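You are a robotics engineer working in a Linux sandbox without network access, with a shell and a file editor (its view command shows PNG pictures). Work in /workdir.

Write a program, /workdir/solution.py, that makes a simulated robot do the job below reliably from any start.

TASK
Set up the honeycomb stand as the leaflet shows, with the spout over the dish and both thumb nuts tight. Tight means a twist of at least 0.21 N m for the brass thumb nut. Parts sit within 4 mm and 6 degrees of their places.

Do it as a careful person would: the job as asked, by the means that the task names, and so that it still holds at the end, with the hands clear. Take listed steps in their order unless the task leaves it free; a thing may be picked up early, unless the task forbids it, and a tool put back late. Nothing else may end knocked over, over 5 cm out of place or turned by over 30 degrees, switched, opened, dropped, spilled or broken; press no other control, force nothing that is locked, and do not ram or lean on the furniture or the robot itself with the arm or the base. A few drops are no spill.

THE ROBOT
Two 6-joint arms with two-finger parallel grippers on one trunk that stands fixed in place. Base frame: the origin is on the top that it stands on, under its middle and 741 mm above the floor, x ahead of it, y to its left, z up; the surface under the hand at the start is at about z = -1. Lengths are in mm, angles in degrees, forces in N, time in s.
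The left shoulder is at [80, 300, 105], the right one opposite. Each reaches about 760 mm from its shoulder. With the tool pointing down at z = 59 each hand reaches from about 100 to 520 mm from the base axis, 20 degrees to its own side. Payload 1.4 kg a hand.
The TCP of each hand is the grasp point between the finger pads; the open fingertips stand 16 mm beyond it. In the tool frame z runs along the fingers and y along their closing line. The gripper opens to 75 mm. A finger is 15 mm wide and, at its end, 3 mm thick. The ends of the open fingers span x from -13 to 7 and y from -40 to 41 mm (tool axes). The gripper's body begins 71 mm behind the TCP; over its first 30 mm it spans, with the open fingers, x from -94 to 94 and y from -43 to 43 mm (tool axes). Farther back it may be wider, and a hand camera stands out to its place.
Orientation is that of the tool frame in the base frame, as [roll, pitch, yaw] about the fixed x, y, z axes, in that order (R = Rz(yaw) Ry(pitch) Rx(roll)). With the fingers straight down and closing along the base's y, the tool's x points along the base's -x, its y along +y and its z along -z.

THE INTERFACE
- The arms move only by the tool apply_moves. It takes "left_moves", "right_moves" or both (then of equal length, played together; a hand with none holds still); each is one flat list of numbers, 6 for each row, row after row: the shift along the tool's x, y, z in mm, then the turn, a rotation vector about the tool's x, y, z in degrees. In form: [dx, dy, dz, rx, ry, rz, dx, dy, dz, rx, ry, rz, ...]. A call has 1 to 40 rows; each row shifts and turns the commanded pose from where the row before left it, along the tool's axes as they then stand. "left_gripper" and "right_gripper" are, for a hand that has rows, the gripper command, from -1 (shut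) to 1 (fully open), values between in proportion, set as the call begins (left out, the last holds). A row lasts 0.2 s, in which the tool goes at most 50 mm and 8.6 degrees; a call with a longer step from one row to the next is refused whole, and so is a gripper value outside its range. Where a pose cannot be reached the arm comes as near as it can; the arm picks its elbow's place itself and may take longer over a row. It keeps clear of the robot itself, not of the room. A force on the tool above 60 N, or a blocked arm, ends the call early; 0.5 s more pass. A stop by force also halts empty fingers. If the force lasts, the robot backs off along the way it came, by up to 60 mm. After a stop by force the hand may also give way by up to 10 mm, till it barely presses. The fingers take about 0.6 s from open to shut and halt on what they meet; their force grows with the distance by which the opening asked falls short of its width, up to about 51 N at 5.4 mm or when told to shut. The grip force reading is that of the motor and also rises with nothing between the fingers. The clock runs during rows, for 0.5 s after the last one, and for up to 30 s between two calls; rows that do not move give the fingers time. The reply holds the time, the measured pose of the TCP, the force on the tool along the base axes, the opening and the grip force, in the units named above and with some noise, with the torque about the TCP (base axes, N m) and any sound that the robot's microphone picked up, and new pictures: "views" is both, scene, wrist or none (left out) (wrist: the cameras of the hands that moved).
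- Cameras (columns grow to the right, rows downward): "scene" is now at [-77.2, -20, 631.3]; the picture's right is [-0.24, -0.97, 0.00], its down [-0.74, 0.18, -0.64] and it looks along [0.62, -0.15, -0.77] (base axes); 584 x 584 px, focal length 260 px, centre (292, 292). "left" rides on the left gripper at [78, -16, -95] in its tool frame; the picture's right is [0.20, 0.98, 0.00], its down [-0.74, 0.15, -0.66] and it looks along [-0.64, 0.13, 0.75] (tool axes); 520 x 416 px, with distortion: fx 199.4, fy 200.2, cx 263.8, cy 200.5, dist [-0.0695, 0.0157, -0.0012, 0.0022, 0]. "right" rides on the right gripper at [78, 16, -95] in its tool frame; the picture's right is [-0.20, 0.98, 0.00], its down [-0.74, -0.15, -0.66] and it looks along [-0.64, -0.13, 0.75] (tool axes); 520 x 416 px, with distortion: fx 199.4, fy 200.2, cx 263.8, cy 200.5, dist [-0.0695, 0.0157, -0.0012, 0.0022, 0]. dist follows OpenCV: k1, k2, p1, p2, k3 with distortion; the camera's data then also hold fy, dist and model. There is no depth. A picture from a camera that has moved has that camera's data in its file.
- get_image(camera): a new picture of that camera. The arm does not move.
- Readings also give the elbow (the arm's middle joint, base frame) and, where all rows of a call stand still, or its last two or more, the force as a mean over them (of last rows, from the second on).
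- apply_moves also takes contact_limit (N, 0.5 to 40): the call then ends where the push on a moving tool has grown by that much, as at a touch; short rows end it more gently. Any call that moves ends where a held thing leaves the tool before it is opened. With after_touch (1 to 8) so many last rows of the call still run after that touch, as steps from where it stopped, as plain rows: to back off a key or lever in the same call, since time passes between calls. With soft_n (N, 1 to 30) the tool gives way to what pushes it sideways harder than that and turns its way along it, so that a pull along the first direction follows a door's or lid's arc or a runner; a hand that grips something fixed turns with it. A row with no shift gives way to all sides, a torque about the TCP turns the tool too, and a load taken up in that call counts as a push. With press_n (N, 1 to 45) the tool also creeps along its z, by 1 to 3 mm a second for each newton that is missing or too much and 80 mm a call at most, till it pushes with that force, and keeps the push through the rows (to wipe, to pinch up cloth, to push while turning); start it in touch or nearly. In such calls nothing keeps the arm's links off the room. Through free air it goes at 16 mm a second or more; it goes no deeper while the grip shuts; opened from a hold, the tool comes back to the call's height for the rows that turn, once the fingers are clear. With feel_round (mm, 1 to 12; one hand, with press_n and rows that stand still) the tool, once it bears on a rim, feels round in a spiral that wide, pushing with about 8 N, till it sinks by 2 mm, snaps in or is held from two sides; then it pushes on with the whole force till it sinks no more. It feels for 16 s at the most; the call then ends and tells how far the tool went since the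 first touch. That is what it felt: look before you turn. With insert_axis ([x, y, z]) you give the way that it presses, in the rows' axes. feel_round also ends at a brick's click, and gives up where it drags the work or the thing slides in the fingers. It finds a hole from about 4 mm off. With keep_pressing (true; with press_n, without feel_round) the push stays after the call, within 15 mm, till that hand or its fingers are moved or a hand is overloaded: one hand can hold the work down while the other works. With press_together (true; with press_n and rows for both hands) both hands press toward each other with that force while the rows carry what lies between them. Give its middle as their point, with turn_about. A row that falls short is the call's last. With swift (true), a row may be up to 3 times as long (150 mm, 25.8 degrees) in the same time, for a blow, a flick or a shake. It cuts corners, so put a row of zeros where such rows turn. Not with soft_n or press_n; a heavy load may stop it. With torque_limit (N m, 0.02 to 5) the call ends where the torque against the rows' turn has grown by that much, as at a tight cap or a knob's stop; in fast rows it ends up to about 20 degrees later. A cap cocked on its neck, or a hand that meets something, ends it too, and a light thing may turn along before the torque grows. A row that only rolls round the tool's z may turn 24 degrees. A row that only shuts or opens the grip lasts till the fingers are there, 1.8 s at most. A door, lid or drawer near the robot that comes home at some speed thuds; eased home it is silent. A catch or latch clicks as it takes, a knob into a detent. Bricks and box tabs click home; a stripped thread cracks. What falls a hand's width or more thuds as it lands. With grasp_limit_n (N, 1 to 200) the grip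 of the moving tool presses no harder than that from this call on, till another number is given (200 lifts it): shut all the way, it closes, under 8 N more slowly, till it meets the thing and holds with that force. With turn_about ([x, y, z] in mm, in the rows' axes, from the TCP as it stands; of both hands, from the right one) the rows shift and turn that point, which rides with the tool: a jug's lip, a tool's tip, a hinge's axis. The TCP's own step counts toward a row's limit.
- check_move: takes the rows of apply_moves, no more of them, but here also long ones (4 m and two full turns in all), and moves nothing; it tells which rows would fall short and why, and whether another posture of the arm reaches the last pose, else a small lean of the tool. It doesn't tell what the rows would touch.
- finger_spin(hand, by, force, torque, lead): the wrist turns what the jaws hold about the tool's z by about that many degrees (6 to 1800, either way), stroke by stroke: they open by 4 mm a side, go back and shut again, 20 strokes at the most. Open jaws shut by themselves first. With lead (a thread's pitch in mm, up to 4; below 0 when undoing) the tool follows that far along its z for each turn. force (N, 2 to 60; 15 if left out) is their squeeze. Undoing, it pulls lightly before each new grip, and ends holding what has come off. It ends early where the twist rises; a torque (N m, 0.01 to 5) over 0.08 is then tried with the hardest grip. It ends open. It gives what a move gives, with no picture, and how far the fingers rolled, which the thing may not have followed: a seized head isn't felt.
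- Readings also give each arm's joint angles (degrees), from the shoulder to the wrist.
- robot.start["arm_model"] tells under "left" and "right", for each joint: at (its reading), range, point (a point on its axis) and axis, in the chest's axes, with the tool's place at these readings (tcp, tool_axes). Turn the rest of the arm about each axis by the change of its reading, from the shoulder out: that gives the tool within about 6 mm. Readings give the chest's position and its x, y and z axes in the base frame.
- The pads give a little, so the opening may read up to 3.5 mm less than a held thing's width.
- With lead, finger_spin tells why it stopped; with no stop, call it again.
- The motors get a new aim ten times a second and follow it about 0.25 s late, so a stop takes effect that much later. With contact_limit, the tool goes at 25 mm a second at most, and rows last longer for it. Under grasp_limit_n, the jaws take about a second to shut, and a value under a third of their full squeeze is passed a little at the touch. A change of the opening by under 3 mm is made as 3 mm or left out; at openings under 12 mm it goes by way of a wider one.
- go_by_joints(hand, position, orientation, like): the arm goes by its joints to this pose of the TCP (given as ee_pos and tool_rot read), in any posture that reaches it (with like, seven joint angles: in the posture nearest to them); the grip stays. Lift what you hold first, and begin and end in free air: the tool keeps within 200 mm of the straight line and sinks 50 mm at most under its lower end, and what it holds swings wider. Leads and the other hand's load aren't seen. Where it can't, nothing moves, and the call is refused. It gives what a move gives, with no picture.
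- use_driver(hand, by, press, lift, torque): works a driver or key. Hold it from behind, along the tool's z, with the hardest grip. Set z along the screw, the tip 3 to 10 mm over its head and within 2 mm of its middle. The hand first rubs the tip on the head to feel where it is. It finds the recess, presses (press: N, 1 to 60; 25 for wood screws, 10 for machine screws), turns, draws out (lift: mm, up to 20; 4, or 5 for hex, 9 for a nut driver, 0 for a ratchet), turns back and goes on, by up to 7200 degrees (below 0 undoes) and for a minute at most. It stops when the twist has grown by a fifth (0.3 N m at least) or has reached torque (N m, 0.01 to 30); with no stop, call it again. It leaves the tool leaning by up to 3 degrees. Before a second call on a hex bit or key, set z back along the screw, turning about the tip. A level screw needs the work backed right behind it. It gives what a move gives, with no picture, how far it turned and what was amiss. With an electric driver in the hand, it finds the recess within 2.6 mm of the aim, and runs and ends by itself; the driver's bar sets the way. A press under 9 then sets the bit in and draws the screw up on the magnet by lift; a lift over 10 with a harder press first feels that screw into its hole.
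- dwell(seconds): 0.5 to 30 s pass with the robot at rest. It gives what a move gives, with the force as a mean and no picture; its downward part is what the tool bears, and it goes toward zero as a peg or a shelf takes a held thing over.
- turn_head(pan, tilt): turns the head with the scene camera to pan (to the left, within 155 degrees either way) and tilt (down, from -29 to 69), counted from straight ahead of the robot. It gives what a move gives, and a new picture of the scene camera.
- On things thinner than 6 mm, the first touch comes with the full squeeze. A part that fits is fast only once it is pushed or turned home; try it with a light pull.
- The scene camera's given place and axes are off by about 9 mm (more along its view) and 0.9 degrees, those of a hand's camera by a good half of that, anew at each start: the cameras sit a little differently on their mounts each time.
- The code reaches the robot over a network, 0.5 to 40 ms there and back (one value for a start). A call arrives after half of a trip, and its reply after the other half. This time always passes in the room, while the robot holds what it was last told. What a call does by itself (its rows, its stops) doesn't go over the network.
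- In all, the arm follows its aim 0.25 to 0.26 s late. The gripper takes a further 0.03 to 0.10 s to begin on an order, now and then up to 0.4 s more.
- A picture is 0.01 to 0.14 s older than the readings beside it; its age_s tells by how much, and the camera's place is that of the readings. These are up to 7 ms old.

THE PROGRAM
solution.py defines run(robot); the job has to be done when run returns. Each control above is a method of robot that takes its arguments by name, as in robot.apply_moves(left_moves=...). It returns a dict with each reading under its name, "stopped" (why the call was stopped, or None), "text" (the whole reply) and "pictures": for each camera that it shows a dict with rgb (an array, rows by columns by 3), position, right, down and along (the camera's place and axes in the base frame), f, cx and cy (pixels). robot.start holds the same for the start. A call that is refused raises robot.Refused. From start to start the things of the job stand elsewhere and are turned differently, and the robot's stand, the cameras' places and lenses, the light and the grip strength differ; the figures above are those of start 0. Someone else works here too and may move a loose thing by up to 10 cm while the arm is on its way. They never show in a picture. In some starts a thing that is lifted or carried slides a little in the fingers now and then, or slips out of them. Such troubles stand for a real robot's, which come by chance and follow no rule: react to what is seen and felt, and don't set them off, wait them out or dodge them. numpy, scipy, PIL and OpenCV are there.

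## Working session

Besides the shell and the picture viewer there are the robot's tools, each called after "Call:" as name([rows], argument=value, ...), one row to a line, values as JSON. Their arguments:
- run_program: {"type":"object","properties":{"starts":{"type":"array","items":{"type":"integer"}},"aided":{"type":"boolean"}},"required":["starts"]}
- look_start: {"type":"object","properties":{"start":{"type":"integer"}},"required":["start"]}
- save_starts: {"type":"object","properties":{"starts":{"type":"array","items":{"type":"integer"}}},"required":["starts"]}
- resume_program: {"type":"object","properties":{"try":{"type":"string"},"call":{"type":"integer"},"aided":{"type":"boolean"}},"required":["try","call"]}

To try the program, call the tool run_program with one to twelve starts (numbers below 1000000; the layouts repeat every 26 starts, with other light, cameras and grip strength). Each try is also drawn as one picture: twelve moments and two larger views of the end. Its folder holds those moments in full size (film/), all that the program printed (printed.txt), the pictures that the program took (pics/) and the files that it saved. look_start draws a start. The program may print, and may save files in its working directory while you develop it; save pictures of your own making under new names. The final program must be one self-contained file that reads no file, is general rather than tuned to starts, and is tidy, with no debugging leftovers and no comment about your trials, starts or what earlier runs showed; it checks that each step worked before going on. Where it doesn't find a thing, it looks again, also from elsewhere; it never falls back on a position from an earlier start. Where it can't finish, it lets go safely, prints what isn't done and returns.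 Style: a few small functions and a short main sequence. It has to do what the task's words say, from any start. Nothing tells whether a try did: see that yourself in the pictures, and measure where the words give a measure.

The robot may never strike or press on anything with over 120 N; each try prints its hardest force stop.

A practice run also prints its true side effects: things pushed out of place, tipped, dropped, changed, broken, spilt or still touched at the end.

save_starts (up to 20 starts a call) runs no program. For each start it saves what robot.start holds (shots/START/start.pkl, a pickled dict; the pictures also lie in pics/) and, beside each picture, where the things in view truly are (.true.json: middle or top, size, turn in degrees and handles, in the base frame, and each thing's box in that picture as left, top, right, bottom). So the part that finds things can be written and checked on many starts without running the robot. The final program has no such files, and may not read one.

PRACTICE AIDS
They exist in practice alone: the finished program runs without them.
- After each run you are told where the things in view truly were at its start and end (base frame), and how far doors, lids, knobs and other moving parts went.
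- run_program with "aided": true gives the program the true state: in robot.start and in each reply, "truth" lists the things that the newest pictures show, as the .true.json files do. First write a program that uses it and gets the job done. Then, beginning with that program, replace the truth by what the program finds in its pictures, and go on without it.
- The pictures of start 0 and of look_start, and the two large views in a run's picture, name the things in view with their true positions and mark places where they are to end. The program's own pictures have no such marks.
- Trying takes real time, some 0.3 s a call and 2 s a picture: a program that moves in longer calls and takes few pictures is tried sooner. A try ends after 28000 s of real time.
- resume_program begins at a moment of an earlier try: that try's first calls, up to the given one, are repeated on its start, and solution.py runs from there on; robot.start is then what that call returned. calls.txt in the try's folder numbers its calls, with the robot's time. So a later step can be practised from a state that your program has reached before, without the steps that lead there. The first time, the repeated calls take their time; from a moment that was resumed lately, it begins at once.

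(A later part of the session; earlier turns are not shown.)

```bash
cd /workdir && cat tmp/end041.py | head -50; ls runs/057_start354 | head; cat runs/057_start354/printed.txt; grep -n "" runs/057_start354/calls.txt | sed -n '1,5p'; ls runs/057_start354/pics | wc -l
```

```text
import numpy as np
# start: base, posts, dish, gutter, frame, bar, nuts  (x,y,z,yaw)
E={278:[(290,112,16,151),(372,35,113,151),(180,139,113,-29),None,(286,106,85,151),(276,87,146,151),(276,87,204,-28),(376,33,218,0),(177,141,218,0)],
279:[(302,86,11,90),(274,196,108,-91),(272,-24,108,89),None,(293,86,80,89),(274,85,141,90),(274,87,199,90),(274,200,213,0),(272,-28,213,0)],
280:[(401,99,15,-92),(434,208,112,-93),(427,-12,112,87),(359,101,42,0),(409,98,84,-92),(431,97,145,88),(430,97,203,-91),(434,212,217,0),(426,-16,217,0)],
281:[(291,-58,12,9),(395,-12,109,-172),(178,-46,109,8),(296,-98,39,0),(289,-50,81,9),None,(288,-28,200,9),(174,-46,214,0),(399,-12,214,0)],
282:[(389,107,11,-102),(439,209,108,-102),(395,-6,108,78),(349,116,38,0),(397,105,80,-101),(416,102,141,79),(417,103,199,-101),(440,213,213,0),(394,-10,213,0)],
283:[(309,10,13,25),(396,83,109,-155),(197,-10,109,24),(327,-27,40,0),(306,18,82,25),(297,37,143,-155),(297,37,201,26),(400,85,215,0),(193,-12,215,0)],
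284:[(473,82,11,-145),(580,122,108,-145),(400,-6,108,35),(450,115,38,0),(479,76,80,-145),(490,58,141,36),(491,58,199,-144),(583,125,213,0),(397,-8,213,0)],
285:[(267,146,11,175),(155,126,107,-6),(374,108,107,174),(271,187,38,0),(266,138,79,175),(264,116,140,175),(264,118,198,175),(378,107,212,0),(151,127,212,0)],
286:[(355,-46,16,-95),(375,-158,112,84),(393,60,112,-96),(314,-43,43,0),(362,-47,85,-95),(385,-49,146,85),(383,-49,204,-95),(374,-162,218,0),(394,64,218,0)],
291:[(319,-239,15,13),(205,-236,112,13),(419,-186,112,-167),None,(318,-231,84,13),(313,-211,145,-166),(313,-210,203,13),(201,-237,217,0),(423,-185,217,0)],
292:[(367,262,8,-97),(382,149,104,82),(409,367,104,-98),(327,267,35,0),(376,261,77,-97),(395,258,138,83),(396,259,196,-97),(410,371,210,0),(381,145,210,0)],
293:[(320,96,8,-96),(360,203,105,-97),(339,-16,105,84),(280,101,35,0),(327,95,77,-95),(350,93,138,84),(348,94,196,85),(338,-19,210,0),(360,206,210,0)]}
N=['post','post','dish','gutter','frame','bar','nut','nut']; W=[(110,29,97),(110,29,97),(0,-42,27.5),(0,8,69),(0,29,130),(0,29,188),(114,29,202),(114,29,202)]
def report(E):
  for s,(b,*ps) in E.items():
    a=np.radians(b[3]); R=np.array([[np.cos(a),np.sin(a),0],[-np.sin(a),np.cos(a),0],[0,0,1]]); out=[]
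    for n,w,p in zip(N,W,ps):
        if p is None: out.append(n+' hidden'); continue
        d=R@(np.array(p[:3])-b[:3]); e=np.linalg.norm(np.r_[abs(d[0]),d[1:]]-w)
        y=p[3]-b[3]-(180*(d[0]>0) if n=='post' else 0); per=180 if n in('frame','bar') else 360
        out.append(f'{n} {e:.1f}'+('' if n in('dish','nut') else f'/{(y+per/2)%per-per/2:.0f}'))
    print(s,' '.join(out))
if __name__=='__main__': report(E)
calls.txt
film
film.png
pics
printed.txt
solution.py
comb frame: no free path
comb frame: out of reach
comb frame: no free path
comb frame: out of reach
comb frame: no free path
comb frame: it does not sit right
comb frame: no way to grasp it and bring it there
comb frame: no way to grasp it and bring it there
comb frame: no way to grasp it and bring it there
comb frame: no way to grasp it and bring it there
comb frame: no way to grasp it and bring it there
comb frame: no way to grasp it and bring it there
comb frame: no way to grasp it and bring it there
comb frame: no way to grasp it and bring it there
Not done (too many mishaps): comb frame, top bar, thumb nut, thumb nut
1:1 3.7 s apply_moves
2:2 9.9 s apply_moves
3:3 13.6 s apply_moves
4:4 19.7 s apply_moves
5:5 20.7 s turn_head
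726
```

View /workdir/runs/057_start354/film.png

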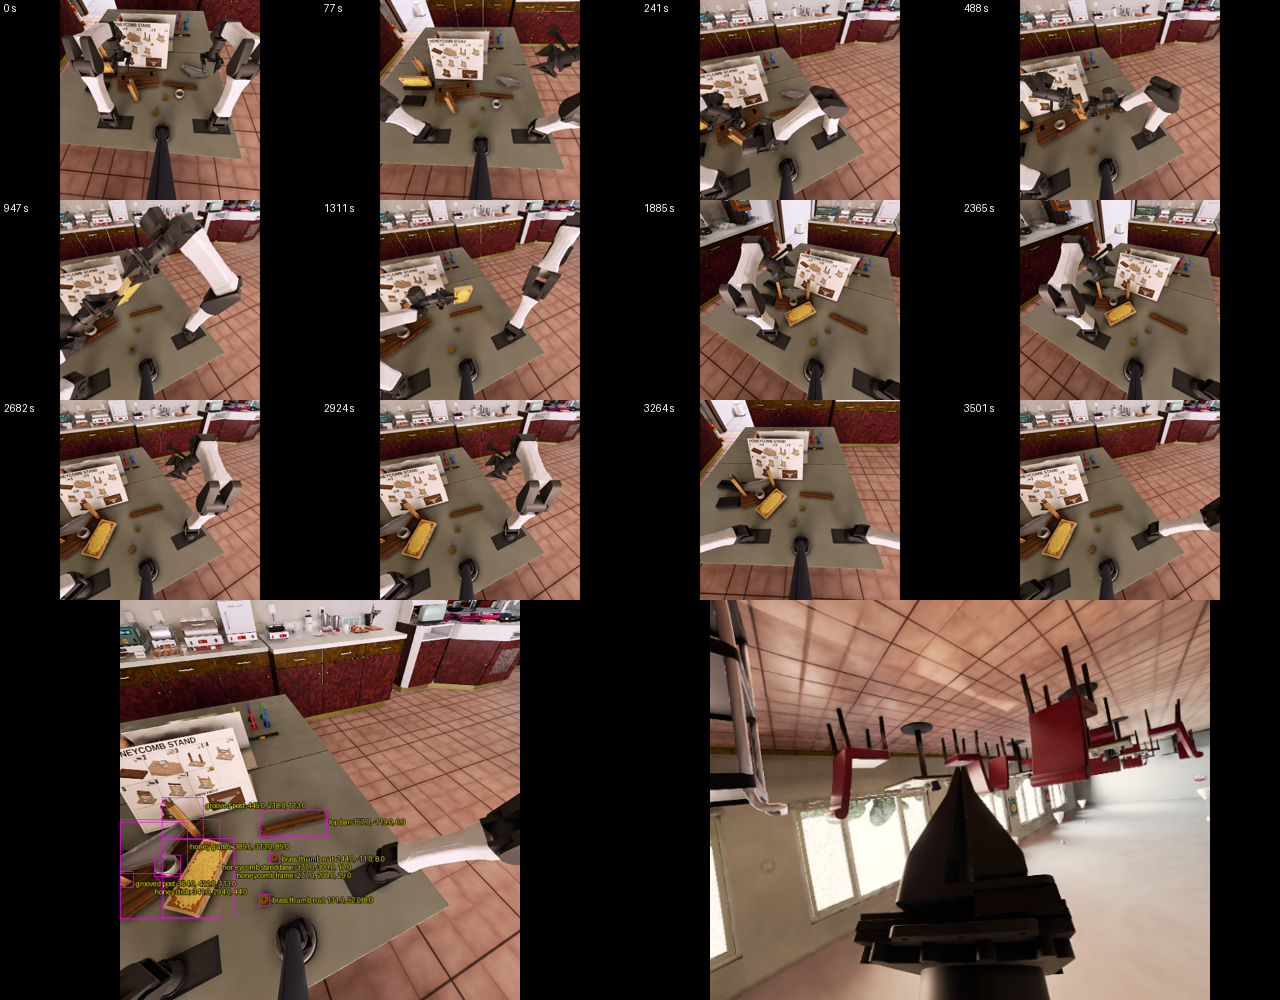

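```bash
cd /workdir && sed -n 520,1010p solution.py
```

```text
            raise Trouble("it slipped out of the fingers")

    def anchor(self, share=0.7):
        """From now on, makes up for how far the arm has come to rest from its goal."""
        miss = np.clip(self.trim + share * (self.goal - self.stance.joints()), -2.5, 2.5) - self.trim
        self.trim, self.goal = self.trim + miss, self.goal - miss

    def glide(self, T, mm=8, **options):
        """Moves the tool in a straight line, as far as it gets."""
        path = self.solve(line(self.frames(self.goal)[6], T, mm))
        within = np.minimum.accumulate(self.leeway(path)) > -4
        self.play(path[within] if within.any() else [self.goal], **options)
        if not within.all():
            raise Trouble("out of reach")


def steps(hand, q):
    """The rows that lead through joint angles."""
    T = frames(hand, q)[:, 6]
    return np.array([twist(step) for step in inv(T[:-1]) @ T[1:]])


def ramp(a, b, mm=40):
    """Joint angles that ease from a to b."""
    size = norm(steps("left", np.linspace(a, b, 9)).reshape(-1, 2, 3)).max(0) / (mm, mm / 5.5)
    return a + np.outer(0.5 - 0.5 * np.cos(np.linspace(0, np.pi, int(12.5 * size.max()) + 3)[1:]), b - a)


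# ---------------------------------------------------------------- seeing

POLE = beads([(-5, 0, 30, 52), (-5, 0, 75, 48)], [(-10, 0, 115, 24), (-140, 0, 480, 24)], [(-110, 0, 590, 95)])
OPPONENT = np.float32([(0.33, 0.34, 0.33), (0.7, 0, -0.7), (0.35, -0.7, 0.35)])
SHADE = np.float32(1 / 64)  # the unit in which smoothed pictures are kept


class View:
    """A picture with the arms' stances at that moment."""

    def __init__(self, picture, arms, arm=None, mount=None):
        self.arm, self.mount = arm, arm.mount if arm else mount
        self.stances, self.openings = {a: a.stance for a in arms}, {a: a.opening for a in arms}
        self.rgb = np.ascontiguousarray(picture["rgb"], np.uint8)
        self.image = np.int16(cv2.GaussianBlur(np.float32(self.rgb) @ OPPONENT.T, (0, 0), 0.6) / SHADE)
        self.focal = np.array([picture["f"], picture.get("fy", picture["f"])])
        self.centre, self.dist = np.array([picture["cx"], picture["cy"]]) - 0.5, np.array(picture.get("dist", np.zeros(5)))
        self.given, self.slack = pose(picture["position"]), Unknown(0.5, 0.1)
        self.given[:3, :3] = Rotation.from_matrix(np.c_[picture["right"], picture["down"], picture["along"]]).as_matrix()

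    def chain(self):
        """The camera's pose, and how each unknown moves it."""
        if self.arm:
            tool, moves = self.arm.chain(self)
            C = tool @ MOUNT[self.arm.hand] @ self.mount.pose()
        else:
            C = self.given @ self.slack.pose() @ self.mount.pose()
            moves = {self.slack: screws(C)}
        return C, {**moves, self.mount: screws(C)}

    def project(self, points):
        """Pixels of points in the camera's frame, and which of them lie in the picture."""
        k1, k2, p1, p2 = map(float, self.dist[:4])
        depth = np.maximum(points[..., 2], 1)
        x, y = points[..., 0] / depth, points[..., 1] / depth
        r2 = np.minimum(x * x + y * y, 9)
        scale = 1 + r2 * (k1 + k2 * r2) + 2 * (p1 * y + p2 * x)
        u = (x * scale + p2 * r2) * float(self.focal[0]) + float(self.centre[0])
        v = (y * scale + p1 * r2) * float(self.focal[1]) + float(self.centre[1])
        inside = (depth > 20) & (r2 < 3.5) & (u > 3) & (v > 3) & (u < self.rgb.shape[1] - 4) & (v < self.rgb.shape[0] - 4)
        return np.stack([u, v], -1), inside

    def rays(self, pixels):
        flat = cv2.undistortPoints(((pixels - self.centre) / self.focal)[:, None], np.eye(3), self.dist)[:, 0]
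        return unit(np.c_[flat, np.ones(len(flat))])

    def blockers(self, things):
        """All that can hide something: solids and spheres."""
        spheres = [np.c_[a.spheres(s.joints(), self.openings[a])] for a, s in self.stances.items()]
        return [(t.chain(self)[0], t.shape) for t in things], np.vstack(spheres + [POLE])


def free_length(eye, rays, placed, spheres):
    """How far each ray from the eye gets."""
    to = spheres[:, :3] - eye
    along = np.float32(rays) @ np.float32(to.T)
    hit = along > np.sqrt(np.maximum(norm(to) ** 2 - spheres[:, 3] ** 2, 900))
    length = (along - np.float32(spheres[:, 3])).min(1, where=hit, initial=1e4)
    for T, shape in placed:
        to = apply(T, shape.centre) - eye
        near = (rays @ to) ** 2 > to @ to - shape.radius ** 2
        if near.any():
            A = inv(T @ shape.solids)
            way = A[:, :3, :3] @ rays[near].T + 1e-9
            middle, half = -apply(A, eye[None]).transpose(0, 2, 1) / way, np.abs((shape.halves[..., None] - 0.3) / way)
            enter, leave = (middle - half).max(1), (middle + half).min(1)
            length[near] = np.minimum(length[near], np.where((leave > enter) & (enter > 0), enter, 1e4).min(0))
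    return length


def outline(view, C, T, shape, blockers):
    """A part's visible edge samples, some pixels apart: points, pixels and the edges' directions in the picture."""
    points, steps = apply(T, shape.edges[:, :3]), shape.edges[:, 3:6] @ T[:3, :3].T
    points += shape.edges[:, 6:] * unit(np.cross(steps, points - C[:3, 3]))
    (pixels, ahead), (inside, _) = view.project(apply(inv(C), np.array([points, points + steps])))
    keep = np.flatnonzero(np.diff(np.cumsum(norm(ahead - pixels) * inside) // 3.5, prepend=0))
    keep = keep[np.unique(pixels[keep] // 2.5 @ (1, 1000), return_index=True)[1]]
    sight = points[keep] - C[:3, 3]
    keep = keep[free_length(C[:3, 3], unit(sight), *blockers) > norm(sight) - 0.5]
    return points[keep], pixels[keep], unit(ahead - pixels)[keep]


def crossings(view, pixels, along, reach):
    """Offsets and strengths of the six clearest edges that run beside each sample."""
    across = along[:, ::-1] * (1, -1)
    offsets = np.arange(-reach - 2, reach + 2.1, 0.5)
    rows = [cv2.remap(view.image, np.float32((pixels + side * along)[:, None] + across[:, None] * offsets[:, None]),
                      None, cv2.INTER_CUBIC, borderMode=cv2.BORDER_REPLICATE) * SHADE for side in (-1.5, 0, 1.5)]
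    mean = sum(rows) / 3
    slope, skew = norm(mean[:, 2:] - mean[:, :-2]), norm(rows[2] - rows[0])[:, 2:-2] / 3
    a, b, c = slope[:, :-2], slope[:, 1:-1], slope[:, 2:]
    clutter = cv2.blur(slope, (21, 1))[:, 1:-1]
    strength = ((b > a) & (b >= c)) * b ** 2 / (b ** 2 + (1.2 + 0.8 * clutter) ** 2 + (3 * skew) ** 2)
    place = offsets[2:-2] + np.clip(0.25 * (c - a) / np.maximum(2 * b - a - c, 1e-6), -0.5, 0.5)
    best = np.argsort(-strength, 1)[:, :6]
    return np.take_along_axis(place, best, 1), np.take_along_axis(strength, best, 1) ** 2


def columns(free, moves, against):
    """How the free unknowns, in units of their spread, move one body against another."""
    zero = np.zeros((6, 6))
    return np.hstack([(moves.get(u, zero) - against.get(u, zero)) * u.spread for u in free])


def edge_terms(views, things, scenery, free, loose):
    """For all visible samples: pixels per unknown, the edges found beside them, and whose samples they are."""
    terms = [(np.zeros((0, 6 * len(free))), np.zeros((0, 6)), np.zeros((0, 6)), np.zeros(0, int))]
    for view in views:
        (C, camera_moves), blockers = view.chain(), view.blockers({*scenery, *things})
        for k, thing in enumerate(things):
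            T, moves = thing.chain(view)
            points, pixels, along = outline(view, C, T, thing.shape, blockers)
            if len(points):
                nudged = view.project(apply(inv(C), points[:, None] + 0.1 * np.eye(3)))[0]
                push = 10 * np.einsum("nij,nj->ni", nudged - pixels[:, None], along[:, ::-1] * (1, -1))
                J = np.c_[push, np.cross(points, push)] @ columns(free, moves, camera_moves)
                reach = int(np.clip(2 * loose * norm(J).max(), 3, 24))
                terms.append((J, *crossings(view, pixels, along, reach), np.full(len(J), k)))
    return [np.concatenate(t) for t in zip(*terms)]


def align(J, offsets, strengths, H, g, starts):
    """Draws the samples onto the edges from many starts at once. Gives the best step and how well each sample fits."""
    steps = RNG.normal(size=(starts, len(g))) * np.linspace(0, 1.4, starts)[:, None] ** 0.5
    for blur in (3, 3, 2, 2, 1.4, 1.4, 1, 1, 0.7, 0.6, 0.6)[0 if starts > 1 else 5:]:
        miss = offsets - (steps @ J.T)[..., None]
        pull = strengths * np.exp(-0.5 * (miss / blur) ** 2)
        fit = pull.sum(-1)
        score = np.log(fit + 0.15).sum(1) + steps @ g - 0.5 * (steps @ H * steps).sum(1)
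        order = np.argsort(-score)[:1 + len(steps) * (blur > 0.6) * 3 // 4]
        share = 0.6 / (fit[order] + 0.15) / blur ** 2
        ahead = (share * (pull * offsets).sum(-1)[order]) @ J + g
        steps = np.linalg.solve(J.T * (share * fit[order])[:, None] @ J + H, ahead[..., None])[..., 0]
    return steps[0], np.minimum(fit[order[0]], 1)


def advance(free, step):
    for unknown, part in zip(free, step.reshape(-1, 6)):
        unknown.value = unknown.value + part * unknown.spread


def restore(free, values):
    for unknown, value in zip(free, values):
        unknown.value = value


def prior(free):
    return np.eye(6 * len(free)), -np.concatenate([(u.value - u.mean) / u.spread for u in free])


def slacks(views):
    return list(dict.fromkeys(u for v in views for u in [s.slack for s in v.stances.values()] + [v.slack] * (not v.arm)))


def fit(views, things, scenery, also=(), known=prior, rounds=(1, 0.3, 0)):
    """Corrects the things' poses, and other unknowns too. Gives for each thing its fit (1 is usual) and its sample count."""
    free = [t.error for t in things] + list(also)
    for loose in rounds:
        J, offsets, strengths, owner = edge_terms(views, things, scenery, free, loose)
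        step, fits = align(J, offsets, strengths, *known(free), 1 + int(40 * loose ** 2))
        advance(free, step)
    counts = np.bincount(owner, minlength=len(things))
    return np.bincount(owner, fits, len(things)) / (counts + 3) / [CLARITY.get(t.shape, 0.42) for t in things], counts


def grain(image):
    """The directions of a picture's edges, as complex numbers of twice their angle from the vertical."""
    slope = (cv2.Sobel(image, cv2.CV_32F, 0, 1) + 1j * cv2.Sobel(image, cv2.CV_32F, 1, 0)) * (SHADE / 8)
    doubled = -np.einsum("ijk,ijk->ij", slope, slope)
    return doubled / (np.abs(doubled) + 35)


def agreement(view, thing, scenery, errors):
    """For many errors of a thing's pose, roughly how well its edges run along those of the picture."""
    C, T = view.chain()[0], thing.chain(view)[0]
    points, _, along = (samples[::2] for samples in outline(view, C, T, thing.shape, view.blockers(scenery)))
    moves = inv(C) @ T @ inv(thing.local()) @ thing.pivot @ pose(errors[:, :3], errors[:, 3:]) @ thing.offset @ inv(T)
    lines, scores = gaussian_filter(grain(view.image), 2) - 0.7 * gaussian_filter(grain(view.image), 6), []
    for part in np.array_split(np.float32(moves), 15):
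        pixels, inside = view.project(apply(part, np.float32(points)))
        u, v = np.int16(pixels * inside[..., None] + 0.5).transpose(2, 0, 1)
        scores.append((lines[v, u] * inside) @ np.complex64(along @ (-1j, 1)) ** 2)
    return np.concatenate(scores).real


def hop(views, thing, scenery, others=()):
    """Fits a thing from the likeliest starts farther off too. The fewer edges show, the better a far match must be.
    A long thing may well have slid lengthwise through the fingers."""
    error, matches, caution = thing.error, [], 0
    slide = np.r_[thing.local()[:3, :3] @ thing.shape.lengthwise * (1, 0, 1), 0, 0, 0] * isinstance(thing.on, Arm)
    errors = error.mean + (error.spread >= 2) * RNG.normal(0, error.spread * RNG.uniform(1, 5, (18000, 6)))
    errors[::3] += np.outer(RNG.normal(0, 35, 6000), slide)
    scores = sum(agreement(view, thing, scenery, errors) for view in views)
    start, before = error.mean, [u.value for u in others]
    for _ in range(16):
        restore([error, *others], [error.mean, *before])
        (quality,), (count,) = fit(views, [thing], scenery, others)
        caution = caution or 1.6 / np.sqrt(count + 1)
        far = norm((error.value - start) @ (np.eye(6) - np.outer(slide, slide) * (1 - 1 / len(views))) / error.spread)
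        matches.append((quality * count ** 0.25 / (1 + far ** 2 / 4) ** caution, error.mean, error.value))
        error.mean = errors[scores.argmax()]
        scores[norm((errors - error.mean) / error.spread) < 1.2] = -np.inf
    error.mean, value = best_of(matches)
    restore([error, *others], [value, *before])


def landmarks(views):
    """Pairs of views with their rays to the same spots in the room."""
    sift, found, pairs = cv2.SIFT_create(900, contrastThreshold=0.02, enable_precise_upscale=True), [], []
    for view in views:
        spots, looks = sift.detectAndCompute(cv2.cvtColor(view.rgb, cv2.COLOR_RGB2GRAY), None)
        if len(spots) > 10:
            rays, C = view.rays(np.array([s.pt for s in spots])), view.chain()[0]
            room = free_length(C[:3, 3], rays @ C[:3, :3].T, [], view.blockers([])[1] + (0, 0, 0, 5)) > 2000
            found.append((view, rays[room], unit(np.sqrt(looks[room]))))
    for (v, a, first), (w, b, second) in itertools.combinations(found, 2):
        if min(len(a), len(b)) > 10:
            apart = 1 - first @ second.T
            mate, two = apart.argmin(1), np.partition(apart, 1, axis=1)
            good = (two[:, 0] < 0.55 * two[:, 1]) & (apart.argmin(0)[mate] == np.arange(len(a)))
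            if good.sum() > 7:
                pairs.append((v, w, a[good], b[mate[good]]))
    return pairs


def landmark_terms(pairs, free, tolerance):
    """Normal equations that make the rays of each landmark meet."""
    H, g = prior(free)
    chains = {view: view.chain() for view in {view for pair in pairs for view in pair[:2]}}
    for v, w, a, b in pairs:
        (A, first), (B, second) = chains[v], chains[w]
        a, b, t = a @ A[:3, :3].T, b @ B[:3, :3].T, (B - A)[:3, 3]
        scale = 200 / (np.hypot(norm(np.cross(t, a)), norm(np.cross(t, b))) + 1)
        normal = np.cross(a, b)
        miss, push = scale * (normal @ t), normal - np.outer(normal @ unit(t), unit(t))
        J = scale[:, None] * np.c_[push, np.cross(B[:3, 3], push) + np.cross(b, np.cross(t, a))]
        weighted, S = 2 * J.T * (tolerance / (tolerance ** 2 + miss ** 2)) ** 2, columns(free, second, first)
        H, g = H + S.T @ (weighted @ J) @ S, g - S.T @ (weighted @ miss)
    return H, g


CELL = 4
PERCH = shifted(Z, 28)  # a thing that was dropped may lie on the base or on a holder
GRID = np.stack(np.meshgrid(np.arange(-80, 944, CELL), np.arange(-864, 864, CELL), [0], indexing="ij"), -1)[:, :, 0]


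def overheads(views, scenery):
    """Gives a function: for a height, the tints and edge directions that the views agree on over the table."""
    prepared = []
    for view in views:
        C, (rows, cols) = view.chain()[0], view.rgb.shape[:2]
        rays = view.rays(np.mgrid[0:rows:4, 0:cols:4][::-1].reshape(2, -1).T + 1.5) @ C[:3, :3].T
        length = free_length(C[:3, 3], rays, *view.blockers(scenery))
        ground = C[:3, 3] + rays * C[2, 3] / np.maximum(-rays[:, 2:], 1e-3)
        bare = (length > 2000) & (np.abs(ground[:, 0] - 300) < 260) & (np.abs(ground[:, 1]) < 560)
        if bare.sum() > 50:
            rgb = (view.rgb + 8.0) / (np.median(view.rgb[::4, ::4].reshape(-1, 3)[bare], 0) + 8)
            warm, light = np.clip(2 * np.log(rgb[..., 0] / rgb[..., 2]) - 0.25, 0, 1), np.log(rgb.mean(2))
            tints = np.dstack([warm, np.clip(2.5 * light - 0.3, 0, 1) * (1 - warm), np.clip(-1.6 * light - 0.3, 0, 1) * (1 - warm),
                               np.clip(np.log(rgb) @ (-1.5, 3, -1.5) - 0.2, 0, 1) * warm])
            depth = cv2.resize(cv2.erode(np.float32(length).reshape(view.rgb[::4, ::4].shape[:2]), None), (cols, rows),
                               interpolation=cv2.INTER_NEAREST)
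            prepared.append((view, np.float32(inv(C)), [cv2.convertScaleAbs(255 * tints), cv2.convertScaleAbs(depth / 6), view.image]))

    @functools.cache
    def overhead(z):
        tints, lines, count = 0, 0, 1.0
        for view, A, layers in prepared:
            points = apply(A, np.float32(GRID + z * Z))
            pixels, inside = view.project(points)
            tint, depth, image = (cv2.remap(layer, pixels, None, cv2.INTER_LINEAR, borderMode=cv2.BORDER_REPLICATE) for layer in layers)
            seen = np.float32(inside & (depth > norm(points) / 6))
            tints, lines, count = tints + tint * seen[..., None], lines + seen * grain(image), count + seen
        return tints / count[..., None] / 255, lines / count
    return overhead


def candidates(shape, rest, overhead, count):
    """The likeliest poses of a shape that lies on the table in the given way, with their scores."""
    def stamp(points, values, blur):
        template = np.zeros(GRID.shape[:2], np.complex64)
        np.add.at(template, tuple(np.rint(points[:, :2] / CELL).astype(int).T), values)
        return np.conj(fft.fft2(template)) * blur

    blur = np.float32(np.exp(-16 * (fft.fftfreq(len(GRID))[:, None] ** 2 + fft.fftfreq(GRID.shape[1]) ** 2)))
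    bottom, *_, top = sorted(apply(rest, shape.corners[0])[:, 2])
    points, steps = apply(rest, shape.edges[:, :3]), unit(shape.edges[:, 3:6]) @ rest[:3, :3].T
    rim = (np.abs(points[:, 2] - top) < 7) & (np.abs(steps[:, 2]) < 0.5)
    layers = [(fft.fft2(overhead(round(top))[1]), points[rim], (steps[rim, 0] + 1j * steps[rim, 1]) ** 2 / rim.sum(), 2)]
    flat = np.mgrid[-230:231:3, -130:131:3, 0:1].reshape(3, -1).T
    levels = np.arange(top, bottom + 10.5, -55)
    for z in levels:
        gap = box_gaps(flat + (z - 2) * Z, rest @ shape.solids, shape.halves)
        core, halo = gap < 1, (gap > 5) & (gap < 14)
        values = 0.6 * (core / core.sum() - 0.7 * halo / halo.sum()) / len(levels)
        layers.append((fft.fft2(overhead(round(z))[0] @ shape.tint), flat[core | halo], values[core | halo], 0))
    yaws = np.arange(0, max(shape.period, 1) if abs(rest[2, 2]) > 0.9 else 360, min(800 / norm(points[:, :2]).max(), 24))
    scores = np.array([fft.ifft2(sum(spectrum * stamp(apply(turned(Z, yaw), at), values * np.exp(1j * spin * np.radians(yaw)), blur)
                                     for spectrum, at, values, spin in layers)).real.astype(np.float16) for yaw in yaws])
    for _ in range(count):
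        k, i, j = np.unravel_index(scores.argmax(), scores.shape)
        yield scores[k, i, j], pose(GRID[i, j], yaws[k] * Z) @ rest
        scores[np.cos(np.radians(yaws - yaws[k])) > 0.7, max(i - 6, 0):i + 7, max(j - 6, 0):j + 7] = -1


def overlaps(thing, others):
    core = apply(thing.pose(), 0.7 * thing.shape.edges[::5, :3] + 0.3 * thing.shape.centre)
    return any(box_gaps(core, o.pose() @ o.shape.solids, o.shape.halves).min() == 0 for o in others)


def lying(thing, mm, degrees):
    """Lets a fit shift the thing on its support and turn it about the vertical."""
    return thing.doubt(mm, mm, 0.05, 0.02, 0.02, degrees)


def askew(views, thing, scenery, quality):
    """Lets a thing lean, as it may after a fall, if it then fits clearly better. Gives how well it fits."""
    trial = Thing(thing.shape, thing.pose()).doubt(5, min(600 / thing.shape.radius, 15))
    scenery = [other for other in scenery if other is not thing]
    hop(views, trial, scenery)
    leaning = fit(views, [trial], scenery, rounds=[0])[0][0]
    if leaning < max(1.4 * quality, 0.75):
        return quality
    thing.put(trial.pose())
    return leaning


def guesses(thing, overhead, solid):
    """Poses in which a thing may lie, with their odds."""
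    shape = thing.shape
    usual = shifted(Z, 6 * (shape is FRAME))
    found = [(1.3 * (score + 0.5), T) for score, T in candidates(shape, usual, overhead, 24 if shape is POST else 6)]
    found += [(score + 0.5, T) for rest in shape.rests[1:] for score, T in candidates(shape, rest, overhead, 4)]
    if thing.missing and shape is not BASE:
        found += [(score + 0.4, T) for rest in shape.rests for score, T in candidates(shape, PERCH @ rest, overhead, 8)
                  if overlaps(Thing(shape, inv(PERCH) @ T), solid)]
    if shape is NUT:
        upright = sorted(found, key=lambda guess: -guess[0] * guess[1][2, 2])[:2 + thing.missing]
        found += [(odds / 1.3, T @ way @ NUT.rests[1]) for odds, T in upright for way in NUT.ways[::2]]
    return found + [(1.2 * max(odds for odds, _ in found), thing.pose())] * int(thing.middle()[2] > 0)


def search(thing, views, scenery):
    """Puts a thing where it matches the views best. Spots where it was missed count less. The stand only yields to a fair match."""
    shape = thing.shape
    matches = [(0.2 * bool(thing.on or shape is BASE and thing.middle()[2] > 0), True, thing.pose())]
    solid = [other for other in scenery if other is not thing.on and (other.shape, shape) != (CRADLE, FRAME)]
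    for odds, T in guesses(thing, overheads(views, scenery), solid):
        trial = lying(Thing(shape, T), 4, min(900 / norm(np.ptp(apply(T, shape.points), axis=0)[:2]), 20))
        if not overlaps(trial, solid):
            quality, stayed = fit(views, [trial], scenery)[0][0], norm(trial.middle() - thing.middle()) < 8
            matches.append((quality ** 2 * odds * 0.6 ** thing.misses(trial.middle()), stayed, trial.pose()))
    stayed, T = best_of(matches)
    if not (stayed and thing.on):
        thing.put(T)


# ---------------------------------------------------------------- the room

SURVEY = np.array([(0, -10, -15, 80, 0, 0), (-5, 5, -30, 75, -30, -105), (-25, -10, -5, 65, 65, -100),
                   (-45, -5, -15, 75, -25, -105), (-65, -10, -25, 85, 5, -80), (-70, -20, 0, 80, 25, 105),
                   (-30, -15, -13, 85, -10, 10), (65, -15, -15, 75, 0, 105), (70, 15, -30, 75, -70, -105),
                   (65, -5, -15, 80, -35, -90), (25, -10, -5, 85, -40, -90)], float)
GROUPS = (LEAFLET, BASE, FRAME), (BLOCK, BAR, GUTTER), (DISH, NUT, NUT), (POST, POST)


class Room:
    """The robot and what it knows of its surroundings."""

    def __init__(self, robot):
        self.robot, self.head, self.parking, self.busy = robot, Unknown(7, 0.6), PARKED, None
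        self.arms = [Arm(self, hand) for hand in SIDE]
        self.things, self.ground = [Thing(PLATE, arm.seat) for arm in self.arms], None

    def call(self, control, **arguments):
        try:
            reply = getattr(self.robot, control)(**arguments)
        except self.robot.Refused as refusal:
            raise Trouble(str(refusal)) from None
        for arm in self.arms:
            arm.note(reply)
        return reply

    def all(self, *shapes):
        return [thing for thing in self.things if thing.shape in shapes]

    def stand(self):
        """The base and the parts that are on it."""
        return self.all(BASE) + [thing for thing in self.things if isinstance(thing.on, Thing)]

    def placed(self, without=None):
        """What the arms must keep out of."""
        behind = [(max(t.pose() @ LEAFLET.ways, key=lambda T: norm(apply(T, UNSEEN.centre))), UNSEEN) for t in self.all(LEAFLET)]
        return behind + [(t.pose(), t.shape) for t in self.things if t is not without and t.on not in self.arms]

    def look(self, *arms):
        reply = self.call("apply_moves", views="wrist", **{arm.hand + "_moves": [0] * 6 for arm in arms})
        return [View(reply["pictures"][arm.hand], self.arms, arm) for arm in arms]

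    def glance(self, pan, tilt):
        reply = self.call("turn_head", pan=pan, tilt=tilt)
        return [View(reply["pictures"]["scene"], self.arms, mount=self.head)]

    def refit(self, views, thing, *others):
        """Corrects the things' poses and the arms' readings. Gives how well the first thing fits, with what it bears."""
        loose = thing.error.spread >= 2
        thing.error.mean = loose * thing.error.value
        if loose.any() and len(views) > 1:
            hop(views, thing, self.things, slacks(views))
        fits, counts = fit(views, [thing, *others], self.things, slacks(views))
        counts[1:] *= np.array([other.on is thing for other in others], bool)
        return np.average(fits, weights=counts) if counts.sum() > 15 else 1

    def confirm(self, views, thing, *others):
        """Like refit, but insists that the thing is there; less so where the search has found it again."""
        free = [t.error for t in (thing, *others)] + slacks(views)
        before, needed = [u.value for u in free], 0.55 * 0.75 ** min(thing.misses(thing.middle()), 2)
        if self.refit(views, thing, *others) < needed:
            restore(free, before)
            thing.missing = thing.on not in self.arms
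            raise Trouble(f"the {thing.shape.name} is not where it was")

    def rise(self):
        """Lifts both hands straight up from where they start, leaning them no more than needed."""
        for arm in self.arms:
            F = frames(arm.hand, arm.aim)
            leaning = F[6] @ turned(F[1, :3, 1] @ F[6, :3, :3], -np.arange(60))
            q = angles(arm.hand, shifted(Z, np.linspace(0, 330 - F[6, 2, 3], 16))[:, None] @ leaning)
            arm.play(q[np.arange(16), (leeway(q) > 0).argmax(1)])
            arm.play(ramp(arm.goal, SURVEY[-1] * MIRROR[arm.hand]))

    def look_round(self, share=0):
        """Pictures the table from all sides and high above. With a share, the hands stop that much short of each spot."""
        views, spots = self.glance(0, 58), np.vstack([SURVEY[0], SURVEY[1:] - share * np.diff(SURVEY, axis=0)])
        for arm in self.arms:
            for q in [] if arm.load else spots * MIRROR[arm.hand]:
                arm.slack = Unknown(*SLACK)
                arm.play(ramp(arm.goal, q), 75)
                views += self.look(arm)
            views += self.glance(25 * SIDE[arm.hand], 50)
        return views

    def survey(self, views, groups, unknowns=()):
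        """Looks for each group of things in turn, and calibrates the unknowns on all that is found. The base is checked each time."""
        pairs, free = landmarks(views), [*unknowns, *slacks(views)]
        for tolerance in (20, 12, 8, 5, 3, 2, 1.4, 1, 1, 0.8):
            advance(free, np.linalg.solve(*landmark_terms(pairs, free, tolerance)))
        known = [thing for thing in self.things if thing not in sum(groups, [])]
        for group in groups:
            for thing in group:
                search(thing, views, [t for t in known if not (t.on and thing.shape is BASE)])
                known.append(thing)
                if thing.shape is FRAME and not self.all(CRADLE):
                    known.append(Thing(CRADLE, shifted(Z, -6) @ thing.pose()))
            loose = [lying(t, 5, 3 if t.shape is POST else 1) for t in known if not t.on and t.shape not in (PLATE, LEAFLET)]
            fits = fit(views, loose, known, free, lambda more: landmark_terms(pairs, more, 0.8), (0.16, 0.16, 0, 0))[0]
        for thing in dict.fromkeys(sum(groups, self.all(BASE))):
            quality = dict(zip(loose, fits)).get(thing, 1)
            thing.missing = (askew(views, thing, known, quality) if thing.missing and quality < 0.7 else quality) < 0.5
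        self.things = known
        for arm in self.arms:
            arm.goal = arm.stance.joints()
```

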